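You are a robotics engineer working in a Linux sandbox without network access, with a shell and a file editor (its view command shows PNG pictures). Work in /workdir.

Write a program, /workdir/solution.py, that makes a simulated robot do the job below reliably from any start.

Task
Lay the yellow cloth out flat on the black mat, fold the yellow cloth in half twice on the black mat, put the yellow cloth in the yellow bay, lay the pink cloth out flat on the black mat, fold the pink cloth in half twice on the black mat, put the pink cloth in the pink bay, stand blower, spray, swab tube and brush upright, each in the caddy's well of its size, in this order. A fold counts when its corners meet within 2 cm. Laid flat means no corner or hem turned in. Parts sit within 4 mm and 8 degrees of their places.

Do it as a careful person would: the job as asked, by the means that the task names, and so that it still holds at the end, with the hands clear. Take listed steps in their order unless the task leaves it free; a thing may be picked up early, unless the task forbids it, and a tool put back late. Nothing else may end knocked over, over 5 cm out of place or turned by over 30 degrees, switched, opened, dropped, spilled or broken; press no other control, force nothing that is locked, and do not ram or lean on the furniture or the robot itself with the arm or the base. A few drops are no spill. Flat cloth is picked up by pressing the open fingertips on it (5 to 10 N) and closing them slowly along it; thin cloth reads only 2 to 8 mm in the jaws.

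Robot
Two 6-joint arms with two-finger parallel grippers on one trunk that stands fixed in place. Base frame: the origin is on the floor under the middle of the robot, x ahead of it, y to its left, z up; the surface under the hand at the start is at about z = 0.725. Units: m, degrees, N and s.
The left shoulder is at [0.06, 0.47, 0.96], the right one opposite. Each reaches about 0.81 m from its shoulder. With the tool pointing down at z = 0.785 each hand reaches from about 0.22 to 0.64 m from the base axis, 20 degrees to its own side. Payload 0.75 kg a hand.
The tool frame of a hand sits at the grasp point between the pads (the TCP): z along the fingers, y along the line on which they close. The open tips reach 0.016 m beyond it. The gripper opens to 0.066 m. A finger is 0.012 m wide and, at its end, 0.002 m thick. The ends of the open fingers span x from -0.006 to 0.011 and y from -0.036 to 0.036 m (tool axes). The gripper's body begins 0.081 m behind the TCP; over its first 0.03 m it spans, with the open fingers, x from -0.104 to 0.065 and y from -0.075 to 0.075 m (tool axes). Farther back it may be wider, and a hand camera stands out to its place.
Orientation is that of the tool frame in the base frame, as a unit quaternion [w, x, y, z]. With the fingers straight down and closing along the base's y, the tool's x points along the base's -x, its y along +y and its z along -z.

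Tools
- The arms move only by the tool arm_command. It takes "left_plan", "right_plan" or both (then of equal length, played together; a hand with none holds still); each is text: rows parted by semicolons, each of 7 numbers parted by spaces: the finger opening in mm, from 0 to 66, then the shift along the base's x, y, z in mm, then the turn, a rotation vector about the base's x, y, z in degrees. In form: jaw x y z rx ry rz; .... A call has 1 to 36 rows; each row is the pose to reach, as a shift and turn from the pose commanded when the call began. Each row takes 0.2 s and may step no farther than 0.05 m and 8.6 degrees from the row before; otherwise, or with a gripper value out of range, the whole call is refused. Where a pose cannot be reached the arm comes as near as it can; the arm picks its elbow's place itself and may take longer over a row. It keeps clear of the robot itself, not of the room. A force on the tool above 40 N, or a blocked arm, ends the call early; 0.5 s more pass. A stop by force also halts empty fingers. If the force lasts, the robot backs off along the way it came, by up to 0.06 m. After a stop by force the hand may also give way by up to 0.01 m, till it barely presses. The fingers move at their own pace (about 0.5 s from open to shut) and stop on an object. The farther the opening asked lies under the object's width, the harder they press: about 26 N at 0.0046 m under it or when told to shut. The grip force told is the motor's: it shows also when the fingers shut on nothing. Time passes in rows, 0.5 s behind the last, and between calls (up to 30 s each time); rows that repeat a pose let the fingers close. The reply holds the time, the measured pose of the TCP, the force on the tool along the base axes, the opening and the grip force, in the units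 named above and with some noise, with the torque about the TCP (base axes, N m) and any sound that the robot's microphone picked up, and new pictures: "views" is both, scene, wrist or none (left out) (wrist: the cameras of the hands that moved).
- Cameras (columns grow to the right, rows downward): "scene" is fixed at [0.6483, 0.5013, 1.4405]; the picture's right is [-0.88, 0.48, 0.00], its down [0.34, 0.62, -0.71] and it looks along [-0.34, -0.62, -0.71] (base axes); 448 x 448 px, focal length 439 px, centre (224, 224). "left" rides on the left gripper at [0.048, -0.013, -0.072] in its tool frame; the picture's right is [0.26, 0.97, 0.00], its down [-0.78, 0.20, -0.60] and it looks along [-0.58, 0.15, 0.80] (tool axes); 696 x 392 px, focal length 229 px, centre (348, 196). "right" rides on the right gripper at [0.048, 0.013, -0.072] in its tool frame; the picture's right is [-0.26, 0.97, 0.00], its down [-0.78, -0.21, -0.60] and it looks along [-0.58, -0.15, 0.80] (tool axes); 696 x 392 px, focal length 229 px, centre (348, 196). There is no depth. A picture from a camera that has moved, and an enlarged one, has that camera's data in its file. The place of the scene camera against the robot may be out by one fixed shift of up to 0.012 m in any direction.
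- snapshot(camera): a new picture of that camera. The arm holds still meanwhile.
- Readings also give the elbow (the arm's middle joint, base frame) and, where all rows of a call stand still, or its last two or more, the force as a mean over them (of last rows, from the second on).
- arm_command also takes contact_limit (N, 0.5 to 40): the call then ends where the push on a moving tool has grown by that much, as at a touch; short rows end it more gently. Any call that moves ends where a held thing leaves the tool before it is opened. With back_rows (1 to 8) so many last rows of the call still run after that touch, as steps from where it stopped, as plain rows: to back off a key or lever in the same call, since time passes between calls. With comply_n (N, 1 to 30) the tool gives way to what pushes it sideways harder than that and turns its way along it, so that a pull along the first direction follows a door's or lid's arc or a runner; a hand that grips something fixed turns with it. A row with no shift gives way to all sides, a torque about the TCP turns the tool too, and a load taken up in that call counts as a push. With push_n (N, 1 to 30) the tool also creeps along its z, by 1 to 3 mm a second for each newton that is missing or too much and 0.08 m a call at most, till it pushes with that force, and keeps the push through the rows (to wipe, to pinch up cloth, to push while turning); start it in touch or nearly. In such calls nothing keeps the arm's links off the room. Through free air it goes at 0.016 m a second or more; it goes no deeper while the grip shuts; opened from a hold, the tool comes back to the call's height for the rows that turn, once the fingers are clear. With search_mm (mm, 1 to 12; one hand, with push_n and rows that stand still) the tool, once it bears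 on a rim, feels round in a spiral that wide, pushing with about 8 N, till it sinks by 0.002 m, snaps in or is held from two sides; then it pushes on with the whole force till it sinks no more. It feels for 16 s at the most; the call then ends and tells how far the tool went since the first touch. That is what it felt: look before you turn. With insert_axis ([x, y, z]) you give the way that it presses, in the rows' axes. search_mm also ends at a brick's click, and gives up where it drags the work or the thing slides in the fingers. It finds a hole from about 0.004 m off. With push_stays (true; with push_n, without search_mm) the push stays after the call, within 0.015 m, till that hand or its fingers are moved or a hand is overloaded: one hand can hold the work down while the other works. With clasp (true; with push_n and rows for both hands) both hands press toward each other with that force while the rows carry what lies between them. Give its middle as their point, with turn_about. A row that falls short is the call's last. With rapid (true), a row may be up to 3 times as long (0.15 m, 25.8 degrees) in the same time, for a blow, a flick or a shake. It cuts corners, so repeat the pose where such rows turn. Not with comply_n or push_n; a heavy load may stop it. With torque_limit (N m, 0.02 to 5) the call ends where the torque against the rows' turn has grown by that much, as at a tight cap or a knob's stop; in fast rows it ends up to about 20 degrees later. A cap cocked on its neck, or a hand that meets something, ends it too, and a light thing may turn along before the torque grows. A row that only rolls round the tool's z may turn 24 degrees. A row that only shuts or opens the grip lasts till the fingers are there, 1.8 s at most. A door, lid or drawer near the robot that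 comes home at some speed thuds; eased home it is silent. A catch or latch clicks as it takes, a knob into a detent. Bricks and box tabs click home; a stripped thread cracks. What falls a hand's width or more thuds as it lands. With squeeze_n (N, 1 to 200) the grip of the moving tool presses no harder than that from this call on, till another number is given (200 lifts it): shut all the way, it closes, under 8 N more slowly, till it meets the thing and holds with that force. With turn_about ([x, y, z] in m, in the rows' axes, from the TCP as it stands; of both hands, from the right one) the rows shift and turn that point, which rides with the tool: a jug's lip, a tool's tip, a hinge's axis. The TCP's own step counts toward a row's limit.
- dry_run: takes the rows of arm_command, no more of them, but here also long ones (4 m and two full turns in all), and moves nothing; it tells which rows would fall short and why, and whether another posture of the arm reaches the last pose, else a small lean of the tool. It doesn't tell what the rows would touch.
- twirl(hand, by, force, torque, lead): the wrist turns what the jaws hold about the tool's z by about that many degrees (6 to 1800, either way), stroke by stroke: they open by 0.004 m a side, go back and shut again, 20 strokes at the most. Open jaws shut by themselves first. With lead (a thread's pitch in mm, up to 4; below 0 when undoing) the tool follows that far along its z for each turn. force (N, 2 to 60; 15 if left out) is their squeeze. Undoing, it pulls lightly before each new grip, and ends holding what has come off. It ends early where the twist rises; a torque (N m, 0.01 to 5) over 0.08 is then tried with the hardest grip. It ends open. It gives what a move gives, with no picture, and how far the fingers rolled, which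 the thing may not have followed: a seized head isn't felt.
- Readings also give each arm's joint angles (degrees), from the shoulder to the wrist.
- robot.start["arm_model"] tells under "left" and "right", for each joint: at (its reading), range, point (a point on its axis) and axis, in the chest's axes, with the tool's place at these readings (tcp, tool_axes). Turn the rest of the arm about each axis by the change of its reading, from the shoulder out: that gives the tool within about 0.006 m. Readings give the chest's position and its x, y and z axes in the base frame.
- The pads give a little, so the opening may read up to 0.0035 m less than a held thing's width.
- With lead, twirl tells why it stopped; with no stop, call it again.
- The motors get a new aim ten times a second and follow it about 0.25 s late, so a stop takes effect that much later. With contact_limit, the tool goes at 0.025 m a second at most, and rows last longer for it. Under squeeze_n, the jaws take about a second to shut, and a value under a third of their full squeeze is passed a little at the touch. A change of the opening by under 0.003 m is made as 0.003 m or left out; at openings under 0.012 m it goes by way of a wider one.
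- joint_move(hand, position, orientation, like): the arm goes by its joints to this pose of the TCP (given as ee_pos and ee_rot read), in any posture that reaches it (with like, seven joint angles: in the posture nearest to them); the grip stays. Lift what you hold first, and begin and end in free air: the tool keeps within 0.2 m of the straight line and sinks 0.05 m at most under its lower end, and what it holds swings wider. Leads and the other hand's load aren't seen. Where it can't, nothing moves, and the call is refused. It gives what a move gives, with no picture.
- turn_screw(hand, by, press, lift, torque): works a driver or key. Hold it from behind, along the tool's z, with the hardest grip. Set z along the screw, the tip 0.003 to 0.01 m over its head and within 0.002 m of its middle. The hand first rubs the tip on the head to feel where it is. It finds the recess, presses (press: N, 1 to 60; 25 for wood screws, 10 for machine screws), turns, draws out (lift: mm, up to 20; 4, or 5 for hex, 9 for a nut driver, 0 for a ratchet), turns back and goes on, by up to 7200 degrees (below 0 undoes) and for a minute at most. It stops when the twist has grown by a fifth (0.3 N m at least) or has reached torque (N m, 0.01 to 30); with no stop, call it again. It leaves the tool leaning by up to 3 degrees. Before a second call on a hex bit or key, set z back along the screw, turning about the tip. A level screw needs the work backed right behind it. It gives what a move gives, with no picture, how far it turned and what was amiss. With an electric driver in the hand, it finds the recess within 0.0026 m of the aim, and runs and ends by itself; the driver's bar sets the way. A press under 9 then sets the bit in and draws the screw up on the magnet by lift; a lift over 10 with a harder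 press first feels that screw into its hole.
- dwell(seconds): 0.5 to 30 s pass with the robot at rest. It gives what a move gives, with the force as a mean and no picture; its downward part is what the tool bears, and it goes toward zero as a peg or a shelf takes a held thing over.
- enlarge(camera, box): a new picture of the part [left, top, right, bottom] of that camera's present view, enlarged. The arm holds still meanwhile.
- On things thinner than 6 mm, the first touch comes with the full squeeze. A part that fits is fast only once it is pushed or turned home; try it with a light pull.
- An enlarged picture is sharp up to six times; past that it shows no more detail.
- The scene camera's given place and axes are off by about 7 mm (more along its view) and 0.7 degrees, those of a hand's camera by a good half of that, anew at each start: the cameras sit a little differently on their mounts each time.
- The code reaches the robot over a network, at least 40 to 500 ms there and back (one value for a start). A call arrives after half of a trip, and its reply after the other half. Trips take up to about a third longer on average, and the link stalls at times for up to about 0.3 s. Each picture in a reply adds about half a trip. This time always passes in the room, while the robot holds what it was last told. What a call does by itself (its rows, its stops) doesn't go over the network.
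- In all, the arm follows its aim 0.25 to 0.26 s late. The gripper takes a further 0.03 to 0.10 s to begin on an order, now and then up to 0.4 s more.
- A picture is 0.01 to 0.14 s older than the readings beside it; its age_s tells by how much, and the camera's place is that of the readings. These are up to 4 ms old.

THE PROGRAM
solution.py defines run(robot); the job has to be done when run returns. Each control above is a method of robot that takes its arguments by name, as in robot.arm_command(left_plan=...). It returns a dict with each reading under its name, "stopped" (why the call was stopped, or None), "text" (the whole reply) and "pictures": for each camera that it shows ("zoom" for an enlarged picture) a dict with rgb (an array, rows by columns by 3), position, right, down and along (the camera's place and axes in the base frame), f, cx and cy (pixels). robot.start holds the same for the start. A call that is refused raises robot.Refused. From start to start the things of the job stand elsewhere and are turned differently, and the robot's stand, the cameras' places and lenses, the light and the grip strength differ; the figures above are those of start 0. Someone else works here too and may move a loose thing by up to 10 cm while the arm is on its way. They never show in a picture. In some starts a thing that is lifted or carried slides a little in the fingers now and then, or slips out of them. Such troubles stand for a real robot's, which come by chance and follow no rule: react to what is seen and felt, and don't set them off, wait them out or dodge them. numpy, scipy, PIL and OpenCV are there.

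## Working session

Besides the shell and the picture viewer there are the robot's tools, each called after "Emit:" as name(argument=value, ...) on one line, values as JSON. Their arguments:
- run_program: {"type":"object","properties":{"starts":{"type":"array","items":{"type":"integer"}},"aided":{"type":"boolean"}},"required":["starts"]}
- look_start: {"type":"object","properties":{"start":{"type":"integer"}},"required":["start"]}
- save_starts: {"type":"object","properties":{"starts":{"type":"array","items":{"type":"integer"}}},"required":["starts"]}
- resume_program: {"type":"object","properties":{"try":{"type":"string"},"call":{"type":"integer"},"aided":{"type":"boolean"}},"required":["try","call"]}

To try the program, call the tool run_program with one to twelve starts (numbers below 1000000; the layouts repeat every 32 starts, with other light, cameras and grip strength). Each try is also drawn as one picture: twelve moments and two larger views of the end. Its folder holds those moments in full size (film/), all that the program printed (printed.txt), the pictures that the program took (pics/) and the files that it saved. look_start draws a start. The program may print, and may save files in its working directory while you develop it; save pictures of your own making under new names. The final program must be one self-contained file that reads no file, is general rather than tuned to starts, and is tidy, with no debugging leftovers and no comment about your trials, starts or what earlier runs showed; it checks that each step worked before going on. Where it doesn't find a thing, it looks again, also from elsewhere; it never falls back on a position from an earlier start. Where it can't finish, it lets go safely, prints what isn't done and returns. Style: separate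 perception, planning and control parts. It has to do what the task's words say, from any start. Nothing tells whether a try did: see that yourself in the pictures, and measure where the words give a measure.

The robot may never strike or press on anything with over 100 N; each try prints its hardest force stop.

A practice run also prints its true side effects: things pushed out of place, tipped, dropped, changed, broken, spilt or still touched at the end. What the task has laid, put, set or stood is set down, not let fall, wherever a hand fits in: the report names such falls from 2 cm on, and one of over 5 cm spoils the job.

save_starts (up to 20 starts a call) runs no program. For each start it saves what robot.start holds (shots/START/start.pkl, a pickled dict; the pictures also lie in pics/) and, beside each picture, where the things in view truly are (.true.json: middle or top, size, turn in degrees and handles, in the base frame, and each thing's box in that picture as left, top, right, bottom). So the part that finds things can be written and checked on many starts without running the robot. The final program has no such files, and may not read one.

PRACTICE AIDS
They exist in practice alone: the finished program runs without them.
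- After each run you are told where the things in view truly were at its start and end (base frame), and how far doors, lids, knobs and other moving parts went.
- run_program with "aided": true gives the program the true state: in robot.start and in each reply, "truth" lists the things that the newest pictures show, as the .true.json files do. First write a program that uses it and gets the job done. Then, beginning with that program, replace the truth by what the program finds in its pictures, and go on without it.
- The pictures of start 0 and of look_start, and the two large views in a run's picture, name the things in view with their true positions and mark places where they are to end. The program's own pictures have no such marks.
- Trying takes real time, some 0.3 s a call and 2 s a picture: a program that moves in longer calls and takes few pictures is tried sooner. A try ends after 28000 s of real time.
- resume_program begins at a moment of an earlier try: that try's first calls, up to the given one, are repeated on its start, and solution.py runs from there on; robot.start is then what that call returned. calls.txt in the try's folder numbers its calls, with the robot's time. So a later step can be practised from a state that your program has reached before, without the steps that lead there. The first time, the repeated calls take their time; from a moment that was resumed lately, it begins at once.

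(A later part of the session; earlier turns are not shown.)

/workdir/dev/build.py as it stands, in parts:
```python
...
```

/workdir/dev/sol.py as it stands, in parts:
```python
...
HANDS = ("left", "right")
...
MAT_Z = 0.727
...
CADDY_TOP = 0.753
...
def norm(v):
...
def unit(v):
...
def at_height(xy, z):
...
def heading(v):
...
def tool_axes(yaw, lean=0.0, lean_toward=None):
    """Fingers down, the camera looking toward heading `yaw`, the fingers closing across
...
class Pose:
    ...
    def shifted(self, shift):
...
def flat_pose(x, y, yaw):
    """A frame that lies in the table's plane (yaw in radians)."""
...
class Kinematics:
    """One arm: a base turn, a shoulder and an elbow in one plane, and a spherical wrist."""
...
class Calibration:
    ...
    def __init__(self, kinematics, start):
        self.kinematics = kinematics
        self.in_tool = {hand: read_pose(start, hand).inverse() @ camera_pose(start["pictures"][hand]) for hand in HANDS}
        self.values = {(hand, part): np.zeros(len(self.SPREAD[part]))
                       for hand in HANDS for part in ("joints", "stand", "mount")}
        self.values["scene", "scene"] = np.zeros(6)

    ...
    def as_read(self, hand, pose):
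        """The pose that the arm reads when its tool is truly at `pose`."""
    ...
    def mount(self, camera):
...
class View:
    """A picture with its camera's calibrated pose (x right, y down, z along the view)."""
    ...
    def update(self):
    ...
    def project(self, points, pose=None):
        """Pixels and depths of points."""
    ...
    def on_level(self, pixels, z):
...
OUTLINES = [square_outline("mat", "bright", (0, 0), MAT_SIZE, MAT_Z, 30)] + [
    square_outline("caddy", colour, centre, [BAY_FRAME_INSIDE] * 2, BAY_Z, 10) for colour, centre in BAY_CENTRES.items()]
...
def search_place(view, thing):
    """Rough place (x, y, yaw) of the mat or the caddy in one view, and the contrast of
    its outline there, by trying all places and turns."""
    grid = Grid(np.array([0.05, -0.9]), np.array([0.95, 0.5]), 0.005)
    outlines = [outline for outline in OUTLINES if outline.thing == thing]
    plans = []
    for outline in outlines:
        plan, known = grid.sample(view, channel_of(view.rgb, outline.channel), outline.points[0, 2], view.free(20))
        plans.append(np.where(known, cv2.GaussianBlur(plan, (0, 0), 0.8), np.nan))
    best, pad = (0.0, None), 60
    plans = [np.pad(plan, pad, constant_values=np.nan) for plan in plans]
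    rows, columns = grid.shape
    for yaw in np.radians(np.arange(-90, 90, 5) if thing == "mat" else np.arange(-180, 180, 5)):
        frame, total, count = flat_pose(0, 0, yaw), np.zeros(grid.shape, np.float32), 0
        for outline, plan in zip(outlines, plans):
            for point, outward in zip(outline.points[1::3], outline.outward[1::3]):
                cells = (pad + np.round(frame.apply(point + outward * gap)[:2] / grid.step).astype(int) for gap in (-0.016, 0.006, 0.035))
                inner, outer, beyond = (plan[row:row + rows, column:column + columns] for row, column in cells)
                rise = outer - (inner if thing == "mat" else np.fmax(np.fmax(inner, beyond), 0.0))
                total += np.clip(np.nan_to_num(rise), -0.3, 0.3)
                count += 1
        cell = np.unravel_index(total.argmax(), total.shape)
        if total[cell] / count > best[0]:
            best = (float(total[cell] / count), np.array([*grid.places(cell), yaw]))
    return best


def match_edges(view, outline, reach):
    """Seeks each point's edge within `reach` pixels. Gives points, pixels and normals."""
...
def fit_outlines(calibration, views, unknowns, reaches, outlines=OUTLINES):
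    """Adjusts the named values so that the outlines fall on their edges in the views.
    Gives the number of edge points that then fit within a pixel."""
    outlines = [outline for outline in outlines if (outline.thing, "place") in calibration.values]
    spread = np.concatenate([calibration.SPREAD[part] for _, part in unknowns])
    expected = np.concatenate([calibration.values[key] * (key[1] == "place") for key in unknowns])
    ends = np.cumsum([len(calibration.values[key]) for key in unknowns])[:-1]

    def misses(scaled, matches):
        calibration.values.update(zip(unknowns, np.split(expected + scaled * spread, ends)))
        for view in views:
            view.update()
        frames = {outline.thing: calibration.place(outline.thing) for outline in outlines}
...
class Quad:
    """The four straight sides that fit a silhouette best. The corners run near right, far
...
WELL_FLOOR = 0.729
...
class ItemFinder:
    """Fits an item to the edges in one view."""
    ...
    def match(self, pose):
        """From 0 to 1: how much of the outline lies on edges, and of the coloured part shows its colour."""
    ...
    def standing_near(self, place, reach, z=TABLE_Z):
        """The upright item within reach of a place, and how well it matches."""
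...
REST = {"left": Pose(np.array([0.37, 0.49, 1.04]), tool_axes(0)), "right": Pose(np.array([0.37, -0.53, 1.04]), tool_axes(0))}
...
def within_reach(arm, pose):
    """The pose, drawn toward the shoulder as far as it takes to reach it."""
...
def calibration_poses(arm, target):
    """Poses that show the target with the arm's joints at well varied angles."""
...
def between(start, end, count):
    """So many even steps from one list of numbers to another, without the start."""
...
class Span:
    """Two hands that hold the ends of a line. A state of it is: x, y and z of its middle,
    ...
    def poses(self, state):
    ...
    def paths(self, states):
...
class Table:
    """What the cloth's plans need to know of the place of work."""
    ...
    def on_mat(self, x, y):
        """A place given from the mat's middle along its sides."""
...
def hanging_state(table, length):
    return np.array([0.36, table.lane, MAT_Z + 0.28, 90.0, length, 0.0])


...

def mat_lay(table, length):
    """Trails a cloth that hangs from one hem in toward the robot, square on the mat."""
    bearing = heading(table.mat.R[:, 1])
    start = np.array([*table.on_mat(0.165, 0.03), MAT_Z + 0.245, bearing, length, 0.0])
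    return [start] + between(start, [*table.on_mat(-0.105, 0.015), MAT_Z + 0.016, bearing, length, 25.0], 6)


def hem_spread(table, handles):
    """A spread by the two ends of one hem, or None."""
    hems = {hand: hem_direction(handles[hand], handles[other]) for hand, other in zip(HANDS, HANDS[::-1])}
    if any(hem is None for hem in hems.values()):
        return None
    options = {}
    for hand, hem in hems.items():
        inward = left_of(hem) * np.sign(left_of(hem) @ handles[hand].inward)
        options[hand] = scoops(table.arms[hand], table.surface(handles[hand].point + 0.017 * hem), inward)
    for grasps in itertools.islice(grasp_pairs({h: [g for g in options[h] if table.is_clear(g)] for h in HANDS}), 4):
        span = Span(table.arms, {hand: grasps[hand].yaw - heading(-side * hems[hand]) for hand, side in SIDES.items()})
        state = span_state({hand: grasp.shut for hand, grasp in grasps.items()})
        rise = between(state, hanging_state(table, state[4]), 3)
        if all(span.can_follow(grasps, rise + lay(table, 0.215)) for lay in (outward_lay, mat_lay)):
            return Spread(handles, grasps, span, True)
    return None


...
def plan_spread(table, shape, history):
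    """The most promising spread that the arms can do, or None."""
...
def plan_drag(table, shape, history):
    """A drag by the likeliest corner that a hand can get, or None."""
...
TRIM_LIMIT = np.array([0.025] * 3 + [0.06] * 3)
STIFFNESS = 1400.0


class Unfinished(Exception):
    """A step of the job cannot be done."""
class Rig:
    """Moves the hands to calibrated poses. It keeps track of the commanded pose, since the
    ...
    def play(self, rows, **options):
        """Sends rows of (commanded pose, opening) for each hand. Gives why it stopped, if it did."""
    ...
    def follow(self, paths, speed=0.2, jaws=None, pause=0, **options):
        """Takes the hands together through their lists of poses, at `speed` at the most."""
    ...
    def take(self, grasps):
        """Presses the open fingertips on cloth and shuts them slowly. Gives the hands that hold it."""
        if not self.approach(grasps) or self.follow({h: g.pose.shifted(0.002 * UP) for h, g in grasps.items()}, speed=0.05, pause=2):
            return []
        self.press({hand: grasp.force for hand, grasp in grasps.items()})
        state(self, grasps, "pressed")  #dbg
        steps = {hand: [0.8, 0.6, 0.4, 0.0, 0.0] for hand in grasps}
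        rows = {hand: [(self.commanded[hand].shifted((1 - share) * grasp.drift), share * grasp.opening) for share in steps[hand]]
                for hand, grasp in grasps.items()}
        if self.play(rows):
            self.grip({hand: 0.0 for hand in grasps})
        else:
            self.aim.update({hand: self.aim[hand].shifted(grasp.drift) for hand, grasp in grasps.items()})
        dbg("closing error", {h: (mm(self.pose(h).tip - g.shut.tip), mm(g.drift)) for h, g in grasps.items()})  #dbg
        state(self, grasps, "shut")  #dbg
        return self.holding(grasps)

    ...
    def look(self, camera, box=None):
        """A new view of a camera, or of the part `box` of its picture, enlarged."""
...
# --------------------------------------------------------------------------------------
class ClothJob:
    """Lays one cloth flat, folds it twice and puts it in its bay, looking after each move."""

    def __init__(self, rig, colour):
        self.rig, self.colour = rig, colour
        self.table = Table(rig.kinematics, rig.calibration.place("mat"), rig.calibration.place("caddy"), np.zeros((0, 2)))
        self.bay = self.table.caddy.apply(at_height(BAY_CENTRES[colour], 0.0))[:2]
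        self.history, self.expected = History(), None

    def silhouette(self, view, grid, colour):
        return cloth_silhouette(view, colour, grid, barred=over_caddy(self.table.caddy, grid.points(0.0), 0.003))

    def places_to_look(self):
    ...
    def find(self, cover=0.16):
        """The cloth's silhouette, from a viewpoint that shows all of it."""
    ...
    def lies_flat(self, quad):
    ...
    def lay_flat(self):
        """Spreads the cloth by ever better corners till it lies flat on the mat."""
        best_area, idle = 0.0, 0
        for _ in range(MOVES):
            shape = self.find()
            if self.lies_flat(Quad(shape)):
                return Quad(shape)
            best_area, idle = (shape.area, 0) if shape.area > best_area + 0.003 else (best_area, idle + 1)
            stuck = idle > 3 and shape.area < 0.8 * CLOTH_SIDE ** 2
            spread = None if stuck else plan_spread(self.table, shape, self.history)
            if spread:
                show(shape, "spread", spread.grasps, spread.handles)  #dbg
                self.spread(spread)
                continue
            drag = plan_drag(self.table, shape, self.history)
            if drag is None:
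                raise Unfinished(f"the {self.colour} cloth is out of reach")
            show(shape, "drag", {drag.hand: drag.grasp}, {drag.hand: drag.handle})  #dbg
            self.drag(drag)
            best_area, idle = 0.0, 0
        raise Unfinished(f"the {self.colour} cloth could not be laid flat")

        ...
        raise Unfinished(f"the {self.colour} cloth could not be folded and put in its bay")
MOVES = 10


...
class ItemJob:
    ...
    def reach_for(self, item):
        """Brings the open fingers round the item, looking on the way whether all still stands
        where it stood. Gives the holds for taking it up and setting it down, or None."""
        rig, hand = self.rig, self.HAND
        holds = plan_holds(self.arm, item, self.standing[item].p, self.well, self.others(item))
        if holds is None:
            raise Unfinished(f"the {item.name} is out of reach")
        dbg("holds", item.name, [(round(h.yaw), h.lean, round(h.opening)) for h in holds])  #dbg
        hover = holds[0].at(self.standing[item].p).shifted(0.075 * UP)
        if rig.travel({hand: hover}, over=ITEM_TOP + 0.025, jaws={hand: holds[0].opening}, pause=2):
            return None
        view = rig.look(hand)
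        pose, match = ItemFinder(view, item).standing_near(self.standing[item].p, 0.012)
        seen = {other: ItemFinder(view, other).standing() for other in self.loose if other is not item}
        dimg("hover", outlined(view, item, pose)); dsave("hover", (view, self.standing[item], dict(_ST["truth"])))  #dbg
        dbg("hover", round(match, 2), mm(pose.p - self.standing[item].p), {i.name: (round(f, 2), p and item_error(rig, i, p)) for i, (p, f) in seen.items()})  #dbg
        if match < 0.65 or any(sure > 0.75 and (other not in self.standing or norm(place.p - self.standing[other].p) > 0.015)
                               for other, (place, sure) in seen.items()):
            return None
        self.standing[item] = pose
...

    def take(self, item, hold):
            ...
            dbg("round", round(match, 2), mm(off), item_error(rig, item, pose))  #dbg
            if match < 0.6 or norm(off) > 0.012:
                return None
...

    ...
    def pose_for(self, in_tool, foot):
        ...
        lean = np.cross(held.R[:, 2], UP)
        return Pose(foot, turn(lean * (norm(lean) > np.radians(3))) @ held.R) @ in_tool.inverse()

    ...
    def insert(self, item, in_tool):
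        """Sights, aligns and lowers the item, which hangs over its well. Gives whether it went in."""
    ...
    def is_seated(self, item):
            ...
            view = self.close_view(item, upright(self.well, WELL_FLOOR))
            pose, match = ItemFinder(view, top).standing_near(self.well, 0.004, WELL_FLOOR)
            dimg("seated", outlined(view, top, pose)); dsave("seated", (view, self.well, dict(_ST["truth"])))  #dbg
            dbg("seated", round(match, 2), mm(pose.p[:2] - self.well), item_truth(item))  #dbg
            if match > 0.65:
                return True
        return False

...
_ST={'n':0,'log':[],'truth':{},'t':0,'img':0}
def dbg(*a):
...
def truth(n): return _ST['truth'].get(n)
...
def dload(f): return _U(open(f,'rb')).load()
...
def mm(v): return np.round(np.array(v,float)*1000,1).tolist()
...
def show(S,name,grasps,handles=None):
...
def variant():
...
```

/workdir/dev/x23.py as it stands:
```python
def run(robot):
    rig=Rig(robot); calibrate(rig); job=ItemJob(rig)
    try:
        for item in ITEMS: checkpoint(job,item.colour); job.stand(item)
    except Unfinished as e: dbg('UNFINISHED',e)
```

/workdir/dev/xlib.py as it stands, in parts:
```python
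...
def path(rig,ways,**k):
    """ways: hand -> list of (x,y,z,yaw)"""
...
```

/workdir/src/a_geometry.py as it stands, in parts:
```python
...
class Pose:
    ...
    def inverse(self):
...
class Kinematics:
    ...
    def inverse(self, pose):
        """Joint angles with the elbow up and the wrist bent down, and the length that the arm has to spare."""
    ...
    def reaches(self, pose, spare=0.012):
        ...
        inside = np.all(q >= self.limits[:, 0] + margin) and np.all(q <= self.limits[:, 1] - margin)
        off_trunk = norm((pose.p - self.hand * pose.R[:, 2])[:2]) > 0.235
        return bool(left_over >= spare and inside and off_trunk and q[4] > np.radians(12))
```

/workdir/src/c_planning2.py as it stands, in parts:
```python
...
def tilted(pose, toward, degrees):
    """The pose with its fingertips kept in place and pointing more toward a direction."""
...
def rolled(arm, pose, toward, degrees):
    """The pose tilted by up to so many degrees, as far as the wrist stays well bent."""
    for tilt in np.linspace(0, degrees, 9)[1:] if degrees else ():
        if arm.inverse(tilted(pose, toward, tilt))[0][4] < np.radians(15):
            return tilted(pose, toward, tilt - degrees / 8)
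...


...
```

```bash
cd /workdir; cat > src/e_job.py <<'E'


# --------------------------------------------------------------------------------------
# The job: finding one's bearings
# --------------------------------------------------------------------------------------
LEAST_CONTRAST = {"mat": 0.13, "caddy": 0.065}


def rough_places(views):
    """Places of the mat and the caddy, from as many of the views as it takes, or None."""
    found = {}
    for view in views:
        for thing, least in LEAST_CONTRAST.items():
            contrast, place = search_place(view, thing)
            dbg(thing, contrast, place)  #dbg
            if contrast > found.get(thing, (least,))[0]:
                found[thing] = (contrast, place)
        if len(found) == 2:
            return {thing: place for thing, (_, place) in found.items()}
    return None


def views_of_table(rig):
    """A view of the scene camera, then views of the right hand's from one place after another."""
    yield rig.look("scene")
    for spot in [(0.55, -0.25), (0.42, -0.2), (0.5, -0.05), (0.45, -0.4), (0.3, -0.25)]:
        pose = within_reach(rig.kinematics["right"], Pose(at_height(spot, 1.06), tool_axes(10, 15)))
        rig.follow({"right": pose}, jaws={"right": 0}, pause=1)
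        yield rig.look("right")


def tour(rig, hand, target):
    """Views of a place from many poses of a hand."""
    views = []
    for pose in calibration_poses(rig.kinematics[hand], target):
        rig.follow({hand: pose}, jaws={hand: 0}, pause=1)
        views.append(rig.look(hand))
    rig.follow({hand: REST[hand]})
    return views


def calibrate(rig):
    """Fits both arms' errors and the places of mat and caddy to pictures from many poses."""
    rig.follow(REST, pause=1)
    places = rough_places(views_of_table(rig))
    for attempt in range(3):
        if places is None:
            break
        views = {hand: tour(rig, hand, (1 - share) * places["mat"][:2] + share * places["caddy"][:2])
                 for hand, share in (("right", 0.35), ("left", -0.15))}
        if fit_calibration(rig.calibration, views, places):
            rig.aim.update({hand: rig.pose(hand) for hand in HANDS})
            return
        rig.calibration.forget()
        places = rough_places(itertools.islice(views_of_table(rig), 1 + 2 * attempt, None))
    raise Unfinished("the mat and the caddy were not both found")
E
python3 - <<'E'
p='src/b_perception.py'; s=open(p).read()
s=s.replace('''        self.values = {(hand, part): np.zeros(len(self.SPREAD[part]))
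                       for hand in HANDS''','''        self.forget()

    def forget(self):
        self.values = {(hand, part): np.zeros(len(self.SPREAD[part]))
                       for hand in HANDS''')
s=s.replace('np.arange(-90, 90, 5) if thing == "mat"','np.arange(-45, 45, 5) if thing == "mat"')
s=s.replace('''    outlines = [outline for outline in outlines if (outline.thing, "place") in calibration.values]
''','')
s+='''

def fit_calibration(calibration, views, places):
    """Fits all to each hand's views, beginning with rough places. Gives whether it fits well."""
    world = [(thing, "place") for thing in places]
    errors = {hand: [(hand, part) for part in ("joints", "mount", "stand")] for hand in HANDS}
    calibration.values.update(zip(world, places.values()))
    fit_outlines(calibration, views["right"], world, (32, 24, 16))
    for hand in ("right", "left"):
        for count, reaches in ((3, (24, 14, 8)), (6, (14, 5)), (len(views[hand]), (10, 4))):
            fit_outlines(calibration, views[hand][:count], errors[hand] + world * (hand == "right"), reaches)
    fit_outlines(calibration, views["left"] + views["right"], errors["left"] + errors["right"] + world, (4, 2))
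    fitting = [fit_outlines(calibration, views[hand], errors[hand], (2,)) for hand in HANDS]
    on_caddy = sum(len(match_edges(view, outline, 1.5)[0]) for view in views["right"] for outline in OUTLINES[1:])
    dbg("calibrated", fitting, on_caddy, [np.round(v * (57.3 if k[1] == "joints" else 1000), 1).tolist() for k, v in calibration.values.items() if k[1] in ("joints", "place")])  #dbg
    return min(fitting) > 300 and on_caddy > 150
'''
open(p,'w').write(s)
p='src/e_job3.py'; s=open(p).read()
s=s.replace("match < 0.6 or norm(off)","match < 0.5 or norm(off)").replace("np.radians(3)))","np.radians(4)))")
s=s.replace('''            pose, match = ItemFinder(view, top).standing_near(self.well, 0.004, WELL_FLOOR)
''','''            (pose, match), (_, on_rim) = (ItemFinder(view, top).standing_near(self.well, 0.004, z) for z in (WELL_FLOOR, CADDY_TOP))
''').replace("            if match > 0.65:\n                return True","            if match > max(0.55, on_rim):\n                return True").replace('dbg("seated", round(match, 2),','dbg("seated", round(match, 2), round(on_rim, 2),')
s=s.replace("if match < 0.65 or any","if match < 0.6 or any")
open(p,'w').write(s)
E
python3 dev/build.py dev/x23.py; cat > dev/t13.py <<'E'
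# offline: refit the calibration of earlier runs from the scene camera's rough places
import sys,pickle,glob,json; sys.path.insert(0,'/workdir/dev')
import sol; from sol import *
sol.dbg=lambda *a: print(*a) if a[0]=='calibrated' else None
def pic(f):
    j=json.load(open(f[:-4]+'.json')); j['rgb']=cv2.imread(f)[...,::-1].copy(); return j
for r in sys.argv[1:]:
    s=int(r.split('start')[1]); L=pickle.load(open(r+'/log.pkl','rb'))
    class R: start=pickle.load(open(f'shots/{s}/start.pkl','rb'))
    rig=Rig(R); cal=rig.calibration; views={'left':[],'right':[]}; files=[f for f in sorted(glob.glob(r+'/pics/*.png')) if '000_' not in f]
    snaps=[i for i,x in enumerate(L[:46]) if x[1]=='snapshot']
    for i,f in list(zip(snaps,files))[1:19]:
        h=L[i][2]['camera']; views[h].append(View(pic(f),h,cal,L[i-1][3]))
    places=rough_places([View(R.start['pictures']['scene'],'scene',cal,R.start)]); t=time.time()
    if len(sys.argv)>0: places={k:v+[0.01,-0.015,0] for k,v in places.items()}
    print(r,end=' '); fit_calibration(cal,views,places)
E
head -c 600 runs/048_start5/pics/006_right.json; python3 dev/t13.py runs/048_start{1,5,6,7,8} runs/047_start{13,24}
```

```text
{"position": [0.3746, -0.2487, 1.1092], "right": [-0.3152, 0.9486, 0.0293], "down": [0.7221, 0.2197, 0.656], "along": [0.6159, 0.2278, -0.7542], "f": 228.6, "cx": 348.0, "cy": 196.0, "age_s": 0.036}runs/048_start1 calibrated [500, 1139] 485 [[-0.5, -0.1, 0.5, 2.0, -0.3, 0.4], [0.6, 0.6, -0.2, -2.7, 1.3, 1.6], [447.2, -103.5, -3.0], [476.0, -373.5, -1.9]]
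runs/048_start5 calibrated [725, 913] 374 [[-1.8, -0.4, 0.4, 3.3, 1.4, 2.2], [0.8, 0.5, -0.5, -0.1, -1.9, -1.2], [452.9, -96.6, 15.0], [486.2, -366.1, 17.0]]
runs/048_start6 calibrated [668, 930] 390 [[-0.8, -0.3, 0.1, 2.5, 1.8, 0.1], [-0.9, 0.4, -0.5, 3.3, 1.9, -2.3], [444.0, -99.2, 3.5], [475.2, -368.8, 4.4]]
runs/048_start7 calibrated [554, 476] 85 [[1.1, 0.5, -0.9, -0.0, -1.2, -0.2], [-0.7, 0.1, -0.2, -0.6, 3.0, -1.0], [399.3, -106.2, -16.3], [452.5, -527.1, -9.2]]
runs/048_start8 calibrated [762, 869] 364 [[1.4, -0.3, 0.2, -4.0, -1.0, -6.1], [0.6, 0.1, 0.2, -1.8, -0.9, -2.5], [452.0, -99.4, 0.2], [481.5, -369.2, 2.7]]
runs/047_start13 calibrated [657, 913] 364 [[1.0, -0.0, 0.6, -1.7, -1.0, -1.2], [-1.0, -0.0, 0.3, 1.5, 1.6, -4.4], [395.7, -101.2, -7.2], [423.3, -371.2, -7.0]]
runs/047_start24 calibrated [762, 823] 349 [[-0.9, -0.3, -0.1, 2.5, 1.0, 1.7], [0.4, 0.3, -0.7, -0.6, 1.1, 0.2], [448.8, -100.6, 4.9], [479.7, -370.4, 4.3]]
```

```bash
cd /workdir; python3 - <<'E'
p='src/b_perception.py'; s=open(p).read()
a=s.index('    world = [(thing, "place") for thing in places]'); b=s.index('    fitting = [fit_outlines')
s=s[:a]+'''    mat, caddy = ("mat", "place"), ("caddy", "place")
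    errors = {hand: [(hand, part) for part in ("joints", "mount", "stand")] for hand in HANDS}
    calibration.values[mat] = places["mat"]
    fit_outlines(calibration, views["right"], [mat], (32, 24, 16), OUTLINES[:1])
    for hand in ("right", "left"):
        for count, reaches in ((3, (24, 14, 8)), (6, (14, 5)), (len(views[hand]), (10, 4))):
            fit_outlines(calibration, views[hand][:count], errors[hand] + [mat] * (hand == "right"), reaches, OUTLINES[:1])
    calibration.values[caddy] = max((search_place(view, "caddy") for view in views["right"]), key=lambda found: found[0])[1]
    fit_outlines(calibration, views["right"], [caddy], (8, 4), OUTLINES[1:])
    fit_outlines(calibration, views["left"] + views["right"], errors["left"] + errors["right"] + [mat, caddy], (6, 4, 2))
'''+s[b:]
s=s.replace('def fit_calibration(calibration, views, places):\n    """Fits all to each hand\'s views, beginning with rough places.','def fit_calibration(calibration, views, rough_mat):\n    """Fits all to each hand\'s views, beginning with a rough place of the mat.').replace('places["mat"]\n    fit_outlines','rough_mat\n    fit_outlines')
open(p,'w').write(s)
p='src/e_job.py'; s=open(p).read()
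s=s.replace("fit_calibration(rig.calibration, views, places)",'fit_calibration(rig.calibration, views, places["mat"])')
open(p,'w').write(s)
s=open('dev/t13.py').read().replace("fit_calibration(cal,views,places)","fit_calibration(cal,views,places['mat']); print('%.0f s'%(time.time()-t))")
open('dev/t13.py','w').write(s)
E
python3 dev/build.py dev/x23.py;  python3 dev/t13.py runs/048_start{1,5,6,7,8} runs/047_start{13,24}
```

```text
runs/048_start1 calibrated [499, 1139] 483 [[-0.5, -0.1, 0.5, 2.0, -0.3, 0.4], [0.6, 0.6, -0.2, -2.7, 1.4, 1.6], [447.2, -103.5, -2.8], [476.0, -373.5, -1.6]]
18 s
runs/048_start5 calibrated [727, 913] 374 [[-1.8, -0.4, 0.4, 3.3, 1.4, 2.2], [0.8, 0.5, -0.5, -0.1, -1.9, -1.2], [452.9, -96.6, 14.9], [486.2, -366.2, 17.2]]
14 s
runs/048_start6 calibrated [672, 931] 390 [[-0.8, -0.3, 0.1, 2.5, 1.8, 0.1], [-0.9, 0.4, -0.5, 3.3, 1.9, -2.3], [443.9, -99.2, 3.5], [475.2, -368.8, 4.6]]
11 s
runs/048_start7 calibrated [605, 684] 292 [[1.1, 0.3, -0.9, 0.0, -1.2, -0.2], [-0.7, 0.3, -0.3, -0.6, 3.1, -1.1], [399.2, -106.8, -16.0], [423.7, -376.4, -20.2]]
12 s
runs/048_start8 calibrated [767, 871] 364 [[1.4, -0.3, 0.2, -4.0, -1.0, -6.1], [0.6, 0.1, 0.2, -1.8, -1.0, -2.5], [451.9, -99.4, 0.1], [481.6, -369.2, 2.9]]
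12 s
runs/047_start13 calibrated [662, 918] 364 [[1.0, -0.0, 0.6, -1.7, -1.0, -1.2], [-1.0, -0.0, 0.3, 1.5, 1.6, -4.4], [395.7, -101.2, -7.2], [423.4, -371.2, -6.8]]
11 s
runs/047_start24 calibrated [765, 824] 349 [[-0.9, -0.3, -0.1, 2.5, 1.0, 1.7], [0.4, 0.3, -0.7, -0.6, 1.1, 0.2], [448.8, -100.7, 4.9], [479.8, -370.5, 4.6]]
12 s
```

```bash
cd /workdir; cat > dev/t14.py <<'E'
import sys,pickle,glob; sys.path.insert(0,'/workdir/dev')
from sol import *
for r in sorted(glob.glob('runs/043_*')):
    out=[]
    for f in sorted(glob.glob(r+'/d/*_see.pkl'))[:8]:
        v,g,T=dload(f); cal=v.calibration; c=at_height((g.low+g.high)/2,MAT_Z); px=v.project(c)[0]; c2=c+[0.13,0,0]; px2=v.project(c2)[0]; c3=c-[0.13,0,0]; px3=v.project(c3)[0]
        key=(v.camera,'mount'); base=cal.values[key].copy()
        # fit around the present mount
        cal.in_tool=dict(cal.in_tool); v.as_read=v.as_read@cal.mount(v.camera); cal.values[key]=np.zeros(6); cal.SPREAD=dict(cal.SPREAD,mount=[0.003]*3+[0.015]*3)
        n=fit_outlines(cal,[v],[key],(16,8,4),OUTLINES[:1])
        out.append('%s %d %s s%.0f'%(v.camera[0],n,np.round(1000*(v.on_level(px,MAT_Z)-c)[:2]).astype(int).tolist(),1000*(norm(v.on_level(px2,MAT_Z)-v.on_level(px3,MAT_Z))-0.26)))
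    print(r[-3:],' | '.join(out))
E
python3 dev/t14.py
```

```text
300 l 44 [0, -1] s-0 | r 110 [-2, 0] s-3 | r 75 [0, -1] s-1 | r 52 [-1, -1] s-2 | r 52 [-1, -1] s-2 | r 49 [-1, -1] s-2 | r 116 [0, 0] s-2 | r 44 [-1, -1] s-2
301 l 76 [0, -2] s0 | r 90 [-2, 0] s-1 | r 38 [-1, 0] s-1 | r 28 [-1, -1] s-0 | r 25 [-1, 0] s-0 | r 25 [-1, 0] s-0 | r 32 [-1, 0] s-1 | r 31 [-1, 0] s-0
302 l 84 [-1, -1] s-0 | r 58 [-1, -1] s-2 | r 45 [-1, -1] s-2 | r 120 [-1, 0] s-1 | r 37 [-2, -2] s-2 | r 37 [-2, -1] s-1 | r 110 [-1, 0] s-1 | r 109 [-1, -1] s-1
303 l 59 [-1, -1] s-1 | r 104 [0, 1] s-2 | r 85 [0, 1] s-2 | r 65 [-1, 1] s-2 | r 76 [0, 1] s-2 | r 54 [0, 0] s-2 | r 103 [-1, 0] s-1 | r 106 [-1, 0] s-1
304 l 87 [0, -1] s-1 | r 64 [-1, 0] s-1 | r 46 [-1, 0] s-1 | r 115 [0, 0] s-2 | r 114 [0, 0] s-2 | r 114 [-1, 0] s-2 | r 118 [0, 0] s-2 | r 109 [0, 0] s-1
305 l 88 [0, -1] s1 | l 85 [-1, -1] s1 | r 72 [0, 1] s-2 | r 103 [-1, 0] s-1 | r 71 [0, 0] s-2 | r 66 [0, 0] s-2 | r 103 [-1, 0] s-1 | r 108 [0, 0] s-1
```

```bash
cd /workdir; cat > dev/gr.py <<'E'
import sys,re,glob,ast
rows=[]
for r in sorted(glob.glob('runs/%s*'%sys.argv[1])):
    L=open(r+'/dbg.txt').read().split('\n'); cur={}
    def dic(l): return ast.literal_eval(l[l.index('{'):])
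    for i,l in enumerate(L):
        b=l.split('] ',1)[-1]
        if re.match(r'(spread|drag|fold1) \{',b): cur={'kind':b.split()[0],'n':l.split()[0][1:],'yl':dic(b),'hem':cur.get('hem','')}
        if b.startswith('spread merit'): cur['hem']=b[-5:].strip()[0]
        if b.startswith('pressed'): cur['p']=dic(b)
        if b.startswith('closing error'): cur['c']=dic(b)
        if b.startswith('shut') and 'p' in cur:
            s=dic(b); nxt=L[i+1].split('] ',1)[-1]; lf=dic(nxt) if nxt.startswith('lifted') else None
            for h in s:
                w=s[h][2]; w2=lf[h][2] if lf else None; ok=w>0.3 and (w2 is None or w2>0.3)
                rows.append((ok,'%s %3s %-6s %s %s %-18s tip %s Fz %4.1f>%4.1f err %s w %s %s'%(r[-3:],cur.get('n'),cur.get('kind'),cur.get('hem'),h[0],cur.get('yl',{}).get(h,''),cur['p'][h][0],cur['p'][h][1][2],s[h][1][2],[round(v) for v in cur['c'][h][0]],w,w2)))
            cur={}
for ok,t in rows:
    if len(sys.argv)<3 or (sys.argv[2]=='ok')==ok: print(t)
print(sum(ok for ok,_ in rows),'of',len(rows))
E
python3 dev/gr.py 043 miss; python3 dev/gr.py 043 ok | awk 'NR%4==0'
```

```text
300 111 spread F l yaw -40 lean 41    tip [633, 78, 732] Fz  6.7> 3.0 err [7, 1, 6] w 0.3 None
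300 208 spread T r yaw 92 lean 14     tip [354, -190, 731] Fz  6.1> 3.7 err [-1, 4, 3] w 0.0 None
301  97 spread F r yaw -9 lean 8      tip [526, -203, 729] Fz  6.3> 5.9 err [4, -6, 1] w 0.0 None
301 128 spread F l yaw -38 lean 29    tip [618, 101, 731] Fz  5.2> 6.3 err [10, 4, 5] w 1.4 0.3
301 217 spread F r yaw 36 lean 25     tip [612, -118, 731] Fz  5.1> 5.5 err [12, -4, 5] w 0.0 None
302 143 spread F l yaw -51 lean 25    tip [396, -98, 734] Fz  4.7> 5.2 err [-11, -14, 6] w 0.0 None
302 176 spread F l yaw -37 lean 33    tip [544, -12, 734] Fz  5.9> 5.7 err [13, 7, 6] w 0.0 None
303  83 spread F l yaw -51 lean 14    tip [408, -32, 730] Fz  4.8> 4.8 err [0, 0, 1] w 0.0 None
303 117 spread F l yaw -54 lean 21    tip [396, -80, 732] Fz  5.7> 5.4 err [-13, -12, 4] w 0.0 None
303 117 spread F r yaw 35 lean 29     tip [636, -117, 732] Fz  4.8> 4.7 err [11, -8, 5] w 0.0 None
303 150 spread F l yaw -47 lean 33    tip [585, 33, 733] Fz  6.8> 5.6 err [17, 10, 5] w 0.0 None
303 165 spread T r yaw 89 lean 14     tip [345, -198, 732] Fz  8.7> 8.9 err [-3, 7, 3] w 0.0 None
304 157 spread F l yaw -49 lean 33    tip [583, 52, 735] Fz  6.5> 4.5 err [11, 7, 7] w 0.0 None
304 259 spread T l yaw -94 lean 8     tip [421, 159, 728] Fz  5.3> 5.1 err [-6, -4, 1] w 0.2 None
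304 274 spread T r yaw 90 lean 14     tip [410, -54, 731] Fz  6.6> 5.4 err [-6, 9, 2] w 0.0 None
304 304 spread F r yaw 47 lean 11     tip [580, -195, 731] Fz  5.9> 8.3 err [13, -13, 2] w 0.0 None
304 356 spread F l yaw -37 lean 33    tip [637, 108, 733] Fz  6.8> 5.5 err [7, 3, 7] w 0.0 None
305  45 spread F l yaw -35 lean 18    tip [564, 91, 730] Fz  5.3> 3.5 err [-3, -12, 4] w 0.0 None
305 124 spread F l yaw -48 lean 33    tip [397, -113, 736] Fz  6.2> 5.2 err [-8, -12, 7] w 0.0 None
305 152 spread F r yaw 45 lean 9      tip [345, 38, 730] Fz  6.0> 6.6 err [-8, 13, 1] w 0.0 None
112 of 132
300  92 spread F l yaw -1 lean 8      tip [424, 127, 727] Fz  6.1> 8.4 err [3, 3, 0] w 1.2 1.2
300 126 spread F r yaw -43 lean 8     tip [419, -122, 729] Fz  7.1>10.4 err [0, -4, 1] w 2.3 2.3
300 166 spread F r yaw 19 lean 11     tip [595, -167, 731] Fz  5.7> 5.9 err [9, -11, 2] w 1.7 1.7
300 219 spread F l yaw -90 lean 8     tip [370, 27, 729] Fz  6.4> 7.1 err [-9, -10, 1] w 2.9 2.6
301  74 spread F l yaw -52 lean 40    tip [348, -171, 736] Fz  7.6> 6.0 err [1, -8, 10] w 2.4 2.4
301 111 spread F r yaw 32 lean 0      tip [525, -179, 728] Fz  8.2> 5.4 err [-1, 2, 1] w 2.7 2.7
301 161 spread F l yaw -53 lean 14    tip [385, -63, 733] Fz  5.6> 7.7 err [-10, -14, 4] w 1.7 1.4
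301 199 spread F l yaw -17 lean 8     tip [442, 123, 728] Fz  5.7> 7.0 err [7, 1, 1] w 1.4 1.4
302  45 spread F r yaw 56 lean 29     tip [387, 65, 733] Fz 11.2> 9.6 err [-19, 10, 6] w 2.7 2.7
302  98 spread T r yaw 92 lean 14     tip [435, -153, 733] Fz  6.9> 5.9 err [-4, 7, 4] w 1.6 1.6
302 155 spread T l yaw -97 lean 8     tip [428, 125, 728] Fz  5.7> 7.9 err [-7, -5, 1] w 1.6 1.6
302 189 spread T r yaw 91 lean 14     tip [345, -243, 734] Fz  6.7>10.8 err [-7, 6, 8] w 1.6 1.6
302 236 spread T r yaw 96 lean 14     tip [407, -139, 733] Fz  6.4> 5.1 err [-6, 6, 5] w 0.8 0.8
303  83 spread F r yaw 44 lean 37     tip [608, -55, 732] Fz  5.2> 4.2 err [9, -4, 8] w 1.8 None
303 130 spread T r yaw 84 lean 14     tip [405, -64, 731] Fz  6.2> 6.8 err [-9, 8, 3] w 1.8 1.8
303 180 spread F r yaw 21 lean 9      tip [581, -188, 730] Fz  6.0> 4.3 err [7, -7, 2] w 1.8 1.8
304  45 spread F r yaw 54 lean 33     tip [396, 123, 731] Fz  7.2> 4.5 err [-7, 13, 5] w 2.4 2.4
304  90 spread T r yaw 94 lean 8      tip [443, -130, 729] Fz  5.3> 9.1 err [0, 2, 6] w 1.6 1.6
304 136 spread T r yaw 91 lean 8      tip [361, -193, 729] Fz  4.9> 7.2 err [-3, 5, 2] w 4.6 1.6
304 None None   None r                    tip [409, -220, 729] Fz  6.2> 8.4 err [7, -6, 2] w 2.2 None
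304 240 spread T r yaw 143 lean 25    tip [417, -100, 733] Fz  7.2> 5.7 err [-2, -2, 4] w 1.2 0.8
304 285 spread T r yaw 108 lean 14    tip [423, -52, 731] Fz  5.0> 4.1 err [-5, 8, 2] w 4.2 1.8
304 335 spread F l yaw -44 lean 33    tip [635, 109, 734] Fz  6.5> 5.2 err [12, 6, 7] w 1.6 1.6
304 367 spread T r yaw 103 lean 14    tip [427, -135, 731] Fz  6.5> 5.2 err [-7, 4, 3] w 1.6 1.6
305  82 spread T l yaw -85 lean 8     tip [414, 84, 728] Fz  7.2> 4.9 err [-4, -8, 1] w 1.6 1.6
305 124 spread F r yaw 3 lean 29      tip [631, -121, 732] Fz  5.3> 4.7 err [3, -4, 6] w 1.8 None
305 164 spread F l yaw -45 lean 29    tip [561, 28, 734] Fz  5.5> 6.8 err [10, 2, 6] w 1.8 1.6
305 202 spread F r yaw 3 lean 8       tip [458, -135, 730] Fz  5.2> 4.8 err [5, -5, 1] w 2.2 2.2
```

```bash
cd /workdir; python3 - <<'E'
p='src/c_planning2.py'; s=open(p).read()
a=s.index("def mat_lay("); b=s.index("def hem_spread(")
s=s[:a]+'''MAT_LAY = [(0.21, 0.31, 0), (0.195, 0.262, 0), (0.14, 0.235, 0), (-0.115, 0.016, 25)]


def mat_lay(table, length):
    """Trails a cloth that hangs from one hem in toward the robot, square on the mat. Its lower
    hem touches down while the hands already move, so that it stays behind."""
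    bearing = heading(table.mat.R[:, 1])
    ways = [[*table.on_mat(x, 0.02 + 0.04 * x), MAT_Z + z, bearing, length, roll] for x, z, roll in MAT_LAY]
    return [np.array(way) for way in ways[:-1]] + between(*ways[-2:], 6)


'''+s[b:]
s=s.replace("return np.array([0.36, table.lane, MAT_Z + 0.28, 90.0, length, 0.0])","return np.array([0.36, table.lane, MAT_Z + 0.3, 90.0, length, 0.0])")
open(p,'w').write(s)
p='src/d_control.py'; s=open(p).read()
old=s[s.index("        steps = {hand: [0.8, 0.6"):s.index("        if self.play(rows):\n            self.grip")]
new='''        leads = {hand: SLIDING_LAG * unit(grasp.drift * [1, 1, 0]) for hand, grasp in grasps.items()}
        rows = {hand: [(self.commanded[hand].shifted((1 - share) * grasp.drift + leads[hand]), share * grasp.opening)
                       for share in (1.0, 0.8, 0.6, 0.4, 0.0, 0.0)] for hand, grasp in grasps.items()}
'''
s=s.replace(old,new).replace("STIFFNESS = 1400.0\n","STIFFNESS = 1400.0\nSLIDING_LAG = 0.011\n")
open(p,'w').write(s)
s=open('src/e_job2.py').read().replace("MOVES = 10\n","").replace('''class ClothJob:
    """Lays one cloth flat, folds it twice and puts it in its bay, looking after each move."""
''','''class ClothJob:
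    """Lays one cloth flat, folds it twice and puts it in its bay, looking after each move."""

    MOVES = 24
''').replace("range(MOVES)","range(self.MOVES)")
open('src/e_job2.py','w').write(s)
E
cat > dev/x24.py <<'E'
VARS={'A':[(0.21,0.31,0),(0.195,0.262,0),(0.14,0.235,0),(-0.115,0.016,25)],
      'B':[(0.17,0.31,0),(0.16,0.265,0),(0.11,0.24,0),(-0.115,0.016,25)],
      'C':[(0.21,0.31,0),(0.17,0.25,0),(-0.05,0.05,15),(-0.115,0.016,25)]}
def sides(colour):
    t=truth(colour+' cloth'); c=np.array(t['own_corners']); return sorted(round(1000*norm(c[i]-c[j])) for i in range(4) for j in range(i)),t['lies_open'],t['top_z']
def run(robot):
    rig=Rig(robot); calibrate(rig); job=ClothJob(rig,'yellow'); _ST['cloth']='yellow'; k=variant(); last=None
    for move in range(13):
        shape=job.find(); q=Quad(shape); flat=job.lies_flat(q)
        if last: dbg('LAY',last,flat,mm(q.lengths),mm([q.dent,q.bulge,q.blunt,q.skew]),sides('yellow')); show(shape,'lay'+last,{})
        name='ABC'[k%3]; MAT_LAY[:]=VARS[name]; last=None
        spread=plan_spread(job.table,shape,job.history)
        if spread:
            show(shape,'spread',spread.grasps,spread.handles); job.was_neat=False
            job.spread(spread)
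            if job.history.trail is not None and job.history.trail[0]>0.5 and not job.history.missed: last=name; k+=1
        else:
            drag=plan_drag(job.table,shape,job.history); show(shape,'drag',{drag.hand:drag.grasp},{drag.hand:drag.handle}); job.drag(drag)
E
python3 dev/build.py dev/x24.py; cat > dev/t15.py <<'E'
import sys,pickle; sys.path.insert(0,'/workdir/dev')
from sol import *
st=pickle.load(open('shots/0/start.pkl','rb')); kin={h:Kinematics(st['arm_model'][h],np.array(st['chest position'])) for h in HANDS}
for mx,my in ((0.45,-0.1),(0.45,-0.15),(0.40,-0.15)):
    T=Table(kin,flat_pose(mx,my,0),flat_pose(mx+.03,my-.27,0),np.zeros((0,2))); sp=Span(kin,{'left':-180,'right':0})
    P=sp.paths(mat_lay(T,0.215))
    for h in HANDS: print(mx,my,h,[(round(np.degrees(np.arccos(-p.R[2,2]))),int(kin[h].reaches(p,0.008))) for p in P[h]])
E
python3 dev/t15.py
```

```text
0.45 -0.1 left [(58, 1), (50, 1), (36, 1), (25, 1), (14, 1), (14, 1), (18, 1), (22, 1), (26, 1)]
0.45 -0.1 right [(38, 1), (30, 1), (16, 1), (4, 1), (10, 1), (14, 1), (18, 1), (22, 1), (26, 1)]
0.45 -0.15 left [(68, 1), (60, 1), (46, 1), (35, 1), (26, 1), (18, 1), (18, 1), (22, 1), (26, 1)]
0.45 -0.15 right [(34, 1), (24, 1), (10, 1), (4, 1), (8, 1), (14, 1), (18, 1), (22, 1), (14, 1)]
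0.4 -0.15 left [(56, 1), (48, 1), (36, 1), (25, 1), (16, 1), (14, 1), (18, 1), (22, 1), (26, 0)]
0.4 -0.15 right [(22, 1), (14, 1), (0, 1), (4, 1), (10, 1), (14, 1), (18, 1), (22, 1), (9, 1)]
```

```bash
cd /workdir; python3 - <<'E'
p='src/a_geometry.py'; s=open(p).read()
s=s.replace('''        off_trunk = norm((pose.p - self.hand * pose.R[:, 2])[:2]) > 0.235
        return bool(left_over >= spare and inside and off_trunk and q[4] > np.radians(12))''','''        return bool(left_over >= spare and inside and self.off_trunk(pose) > 0 and q[4] > np.radians(12))

    def off_trunk(self, pose):
        """How much nearer to the trunk the wrist could come."""
        return norm((pose.p - self.hand * pose.R[:, 2])[:2]) - 0.235''')
open(p,'w').write(s)
p='src/c_planning2.py'; s=open(p).read()
s=s.replace('''as far as the wrist stays well bent."""
    for tilt in np.linspace(0, degrees, 9)[1:] if degrees else ():
        if arm.inverse(tilted(pose, toward, tilt))[0][4] < np.radians(15):''','''as far as the wrist stays well bent and off the trunk."""
    for tilt in np.linspace(0, degrees, 9)[1:] if degrees else ():
        if arm.inverse(tilted(pose, toward, tilt))[0][4] < np.radians(15) or arm.off_trunk(tilted(pose, toward, tilt)) < 0.001:''')
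open(p,'w').write(s)
E
python3 dev/build.py dev/x24.py; python3 dev/t15.py | tail -2
```

```text
0.4 -0.15 left [(56, 1), (48, 1), (36, 1), (25, 1), (16, 1), (14, 1), (18, 1), (22, 1), (14, 1)]
0.4 -0.15 right [(22, 1), (14, 1), (0, 1), (4, 1), (10, 1), (14, 1), (18, 1), (22, 1), (9, 1)]
```

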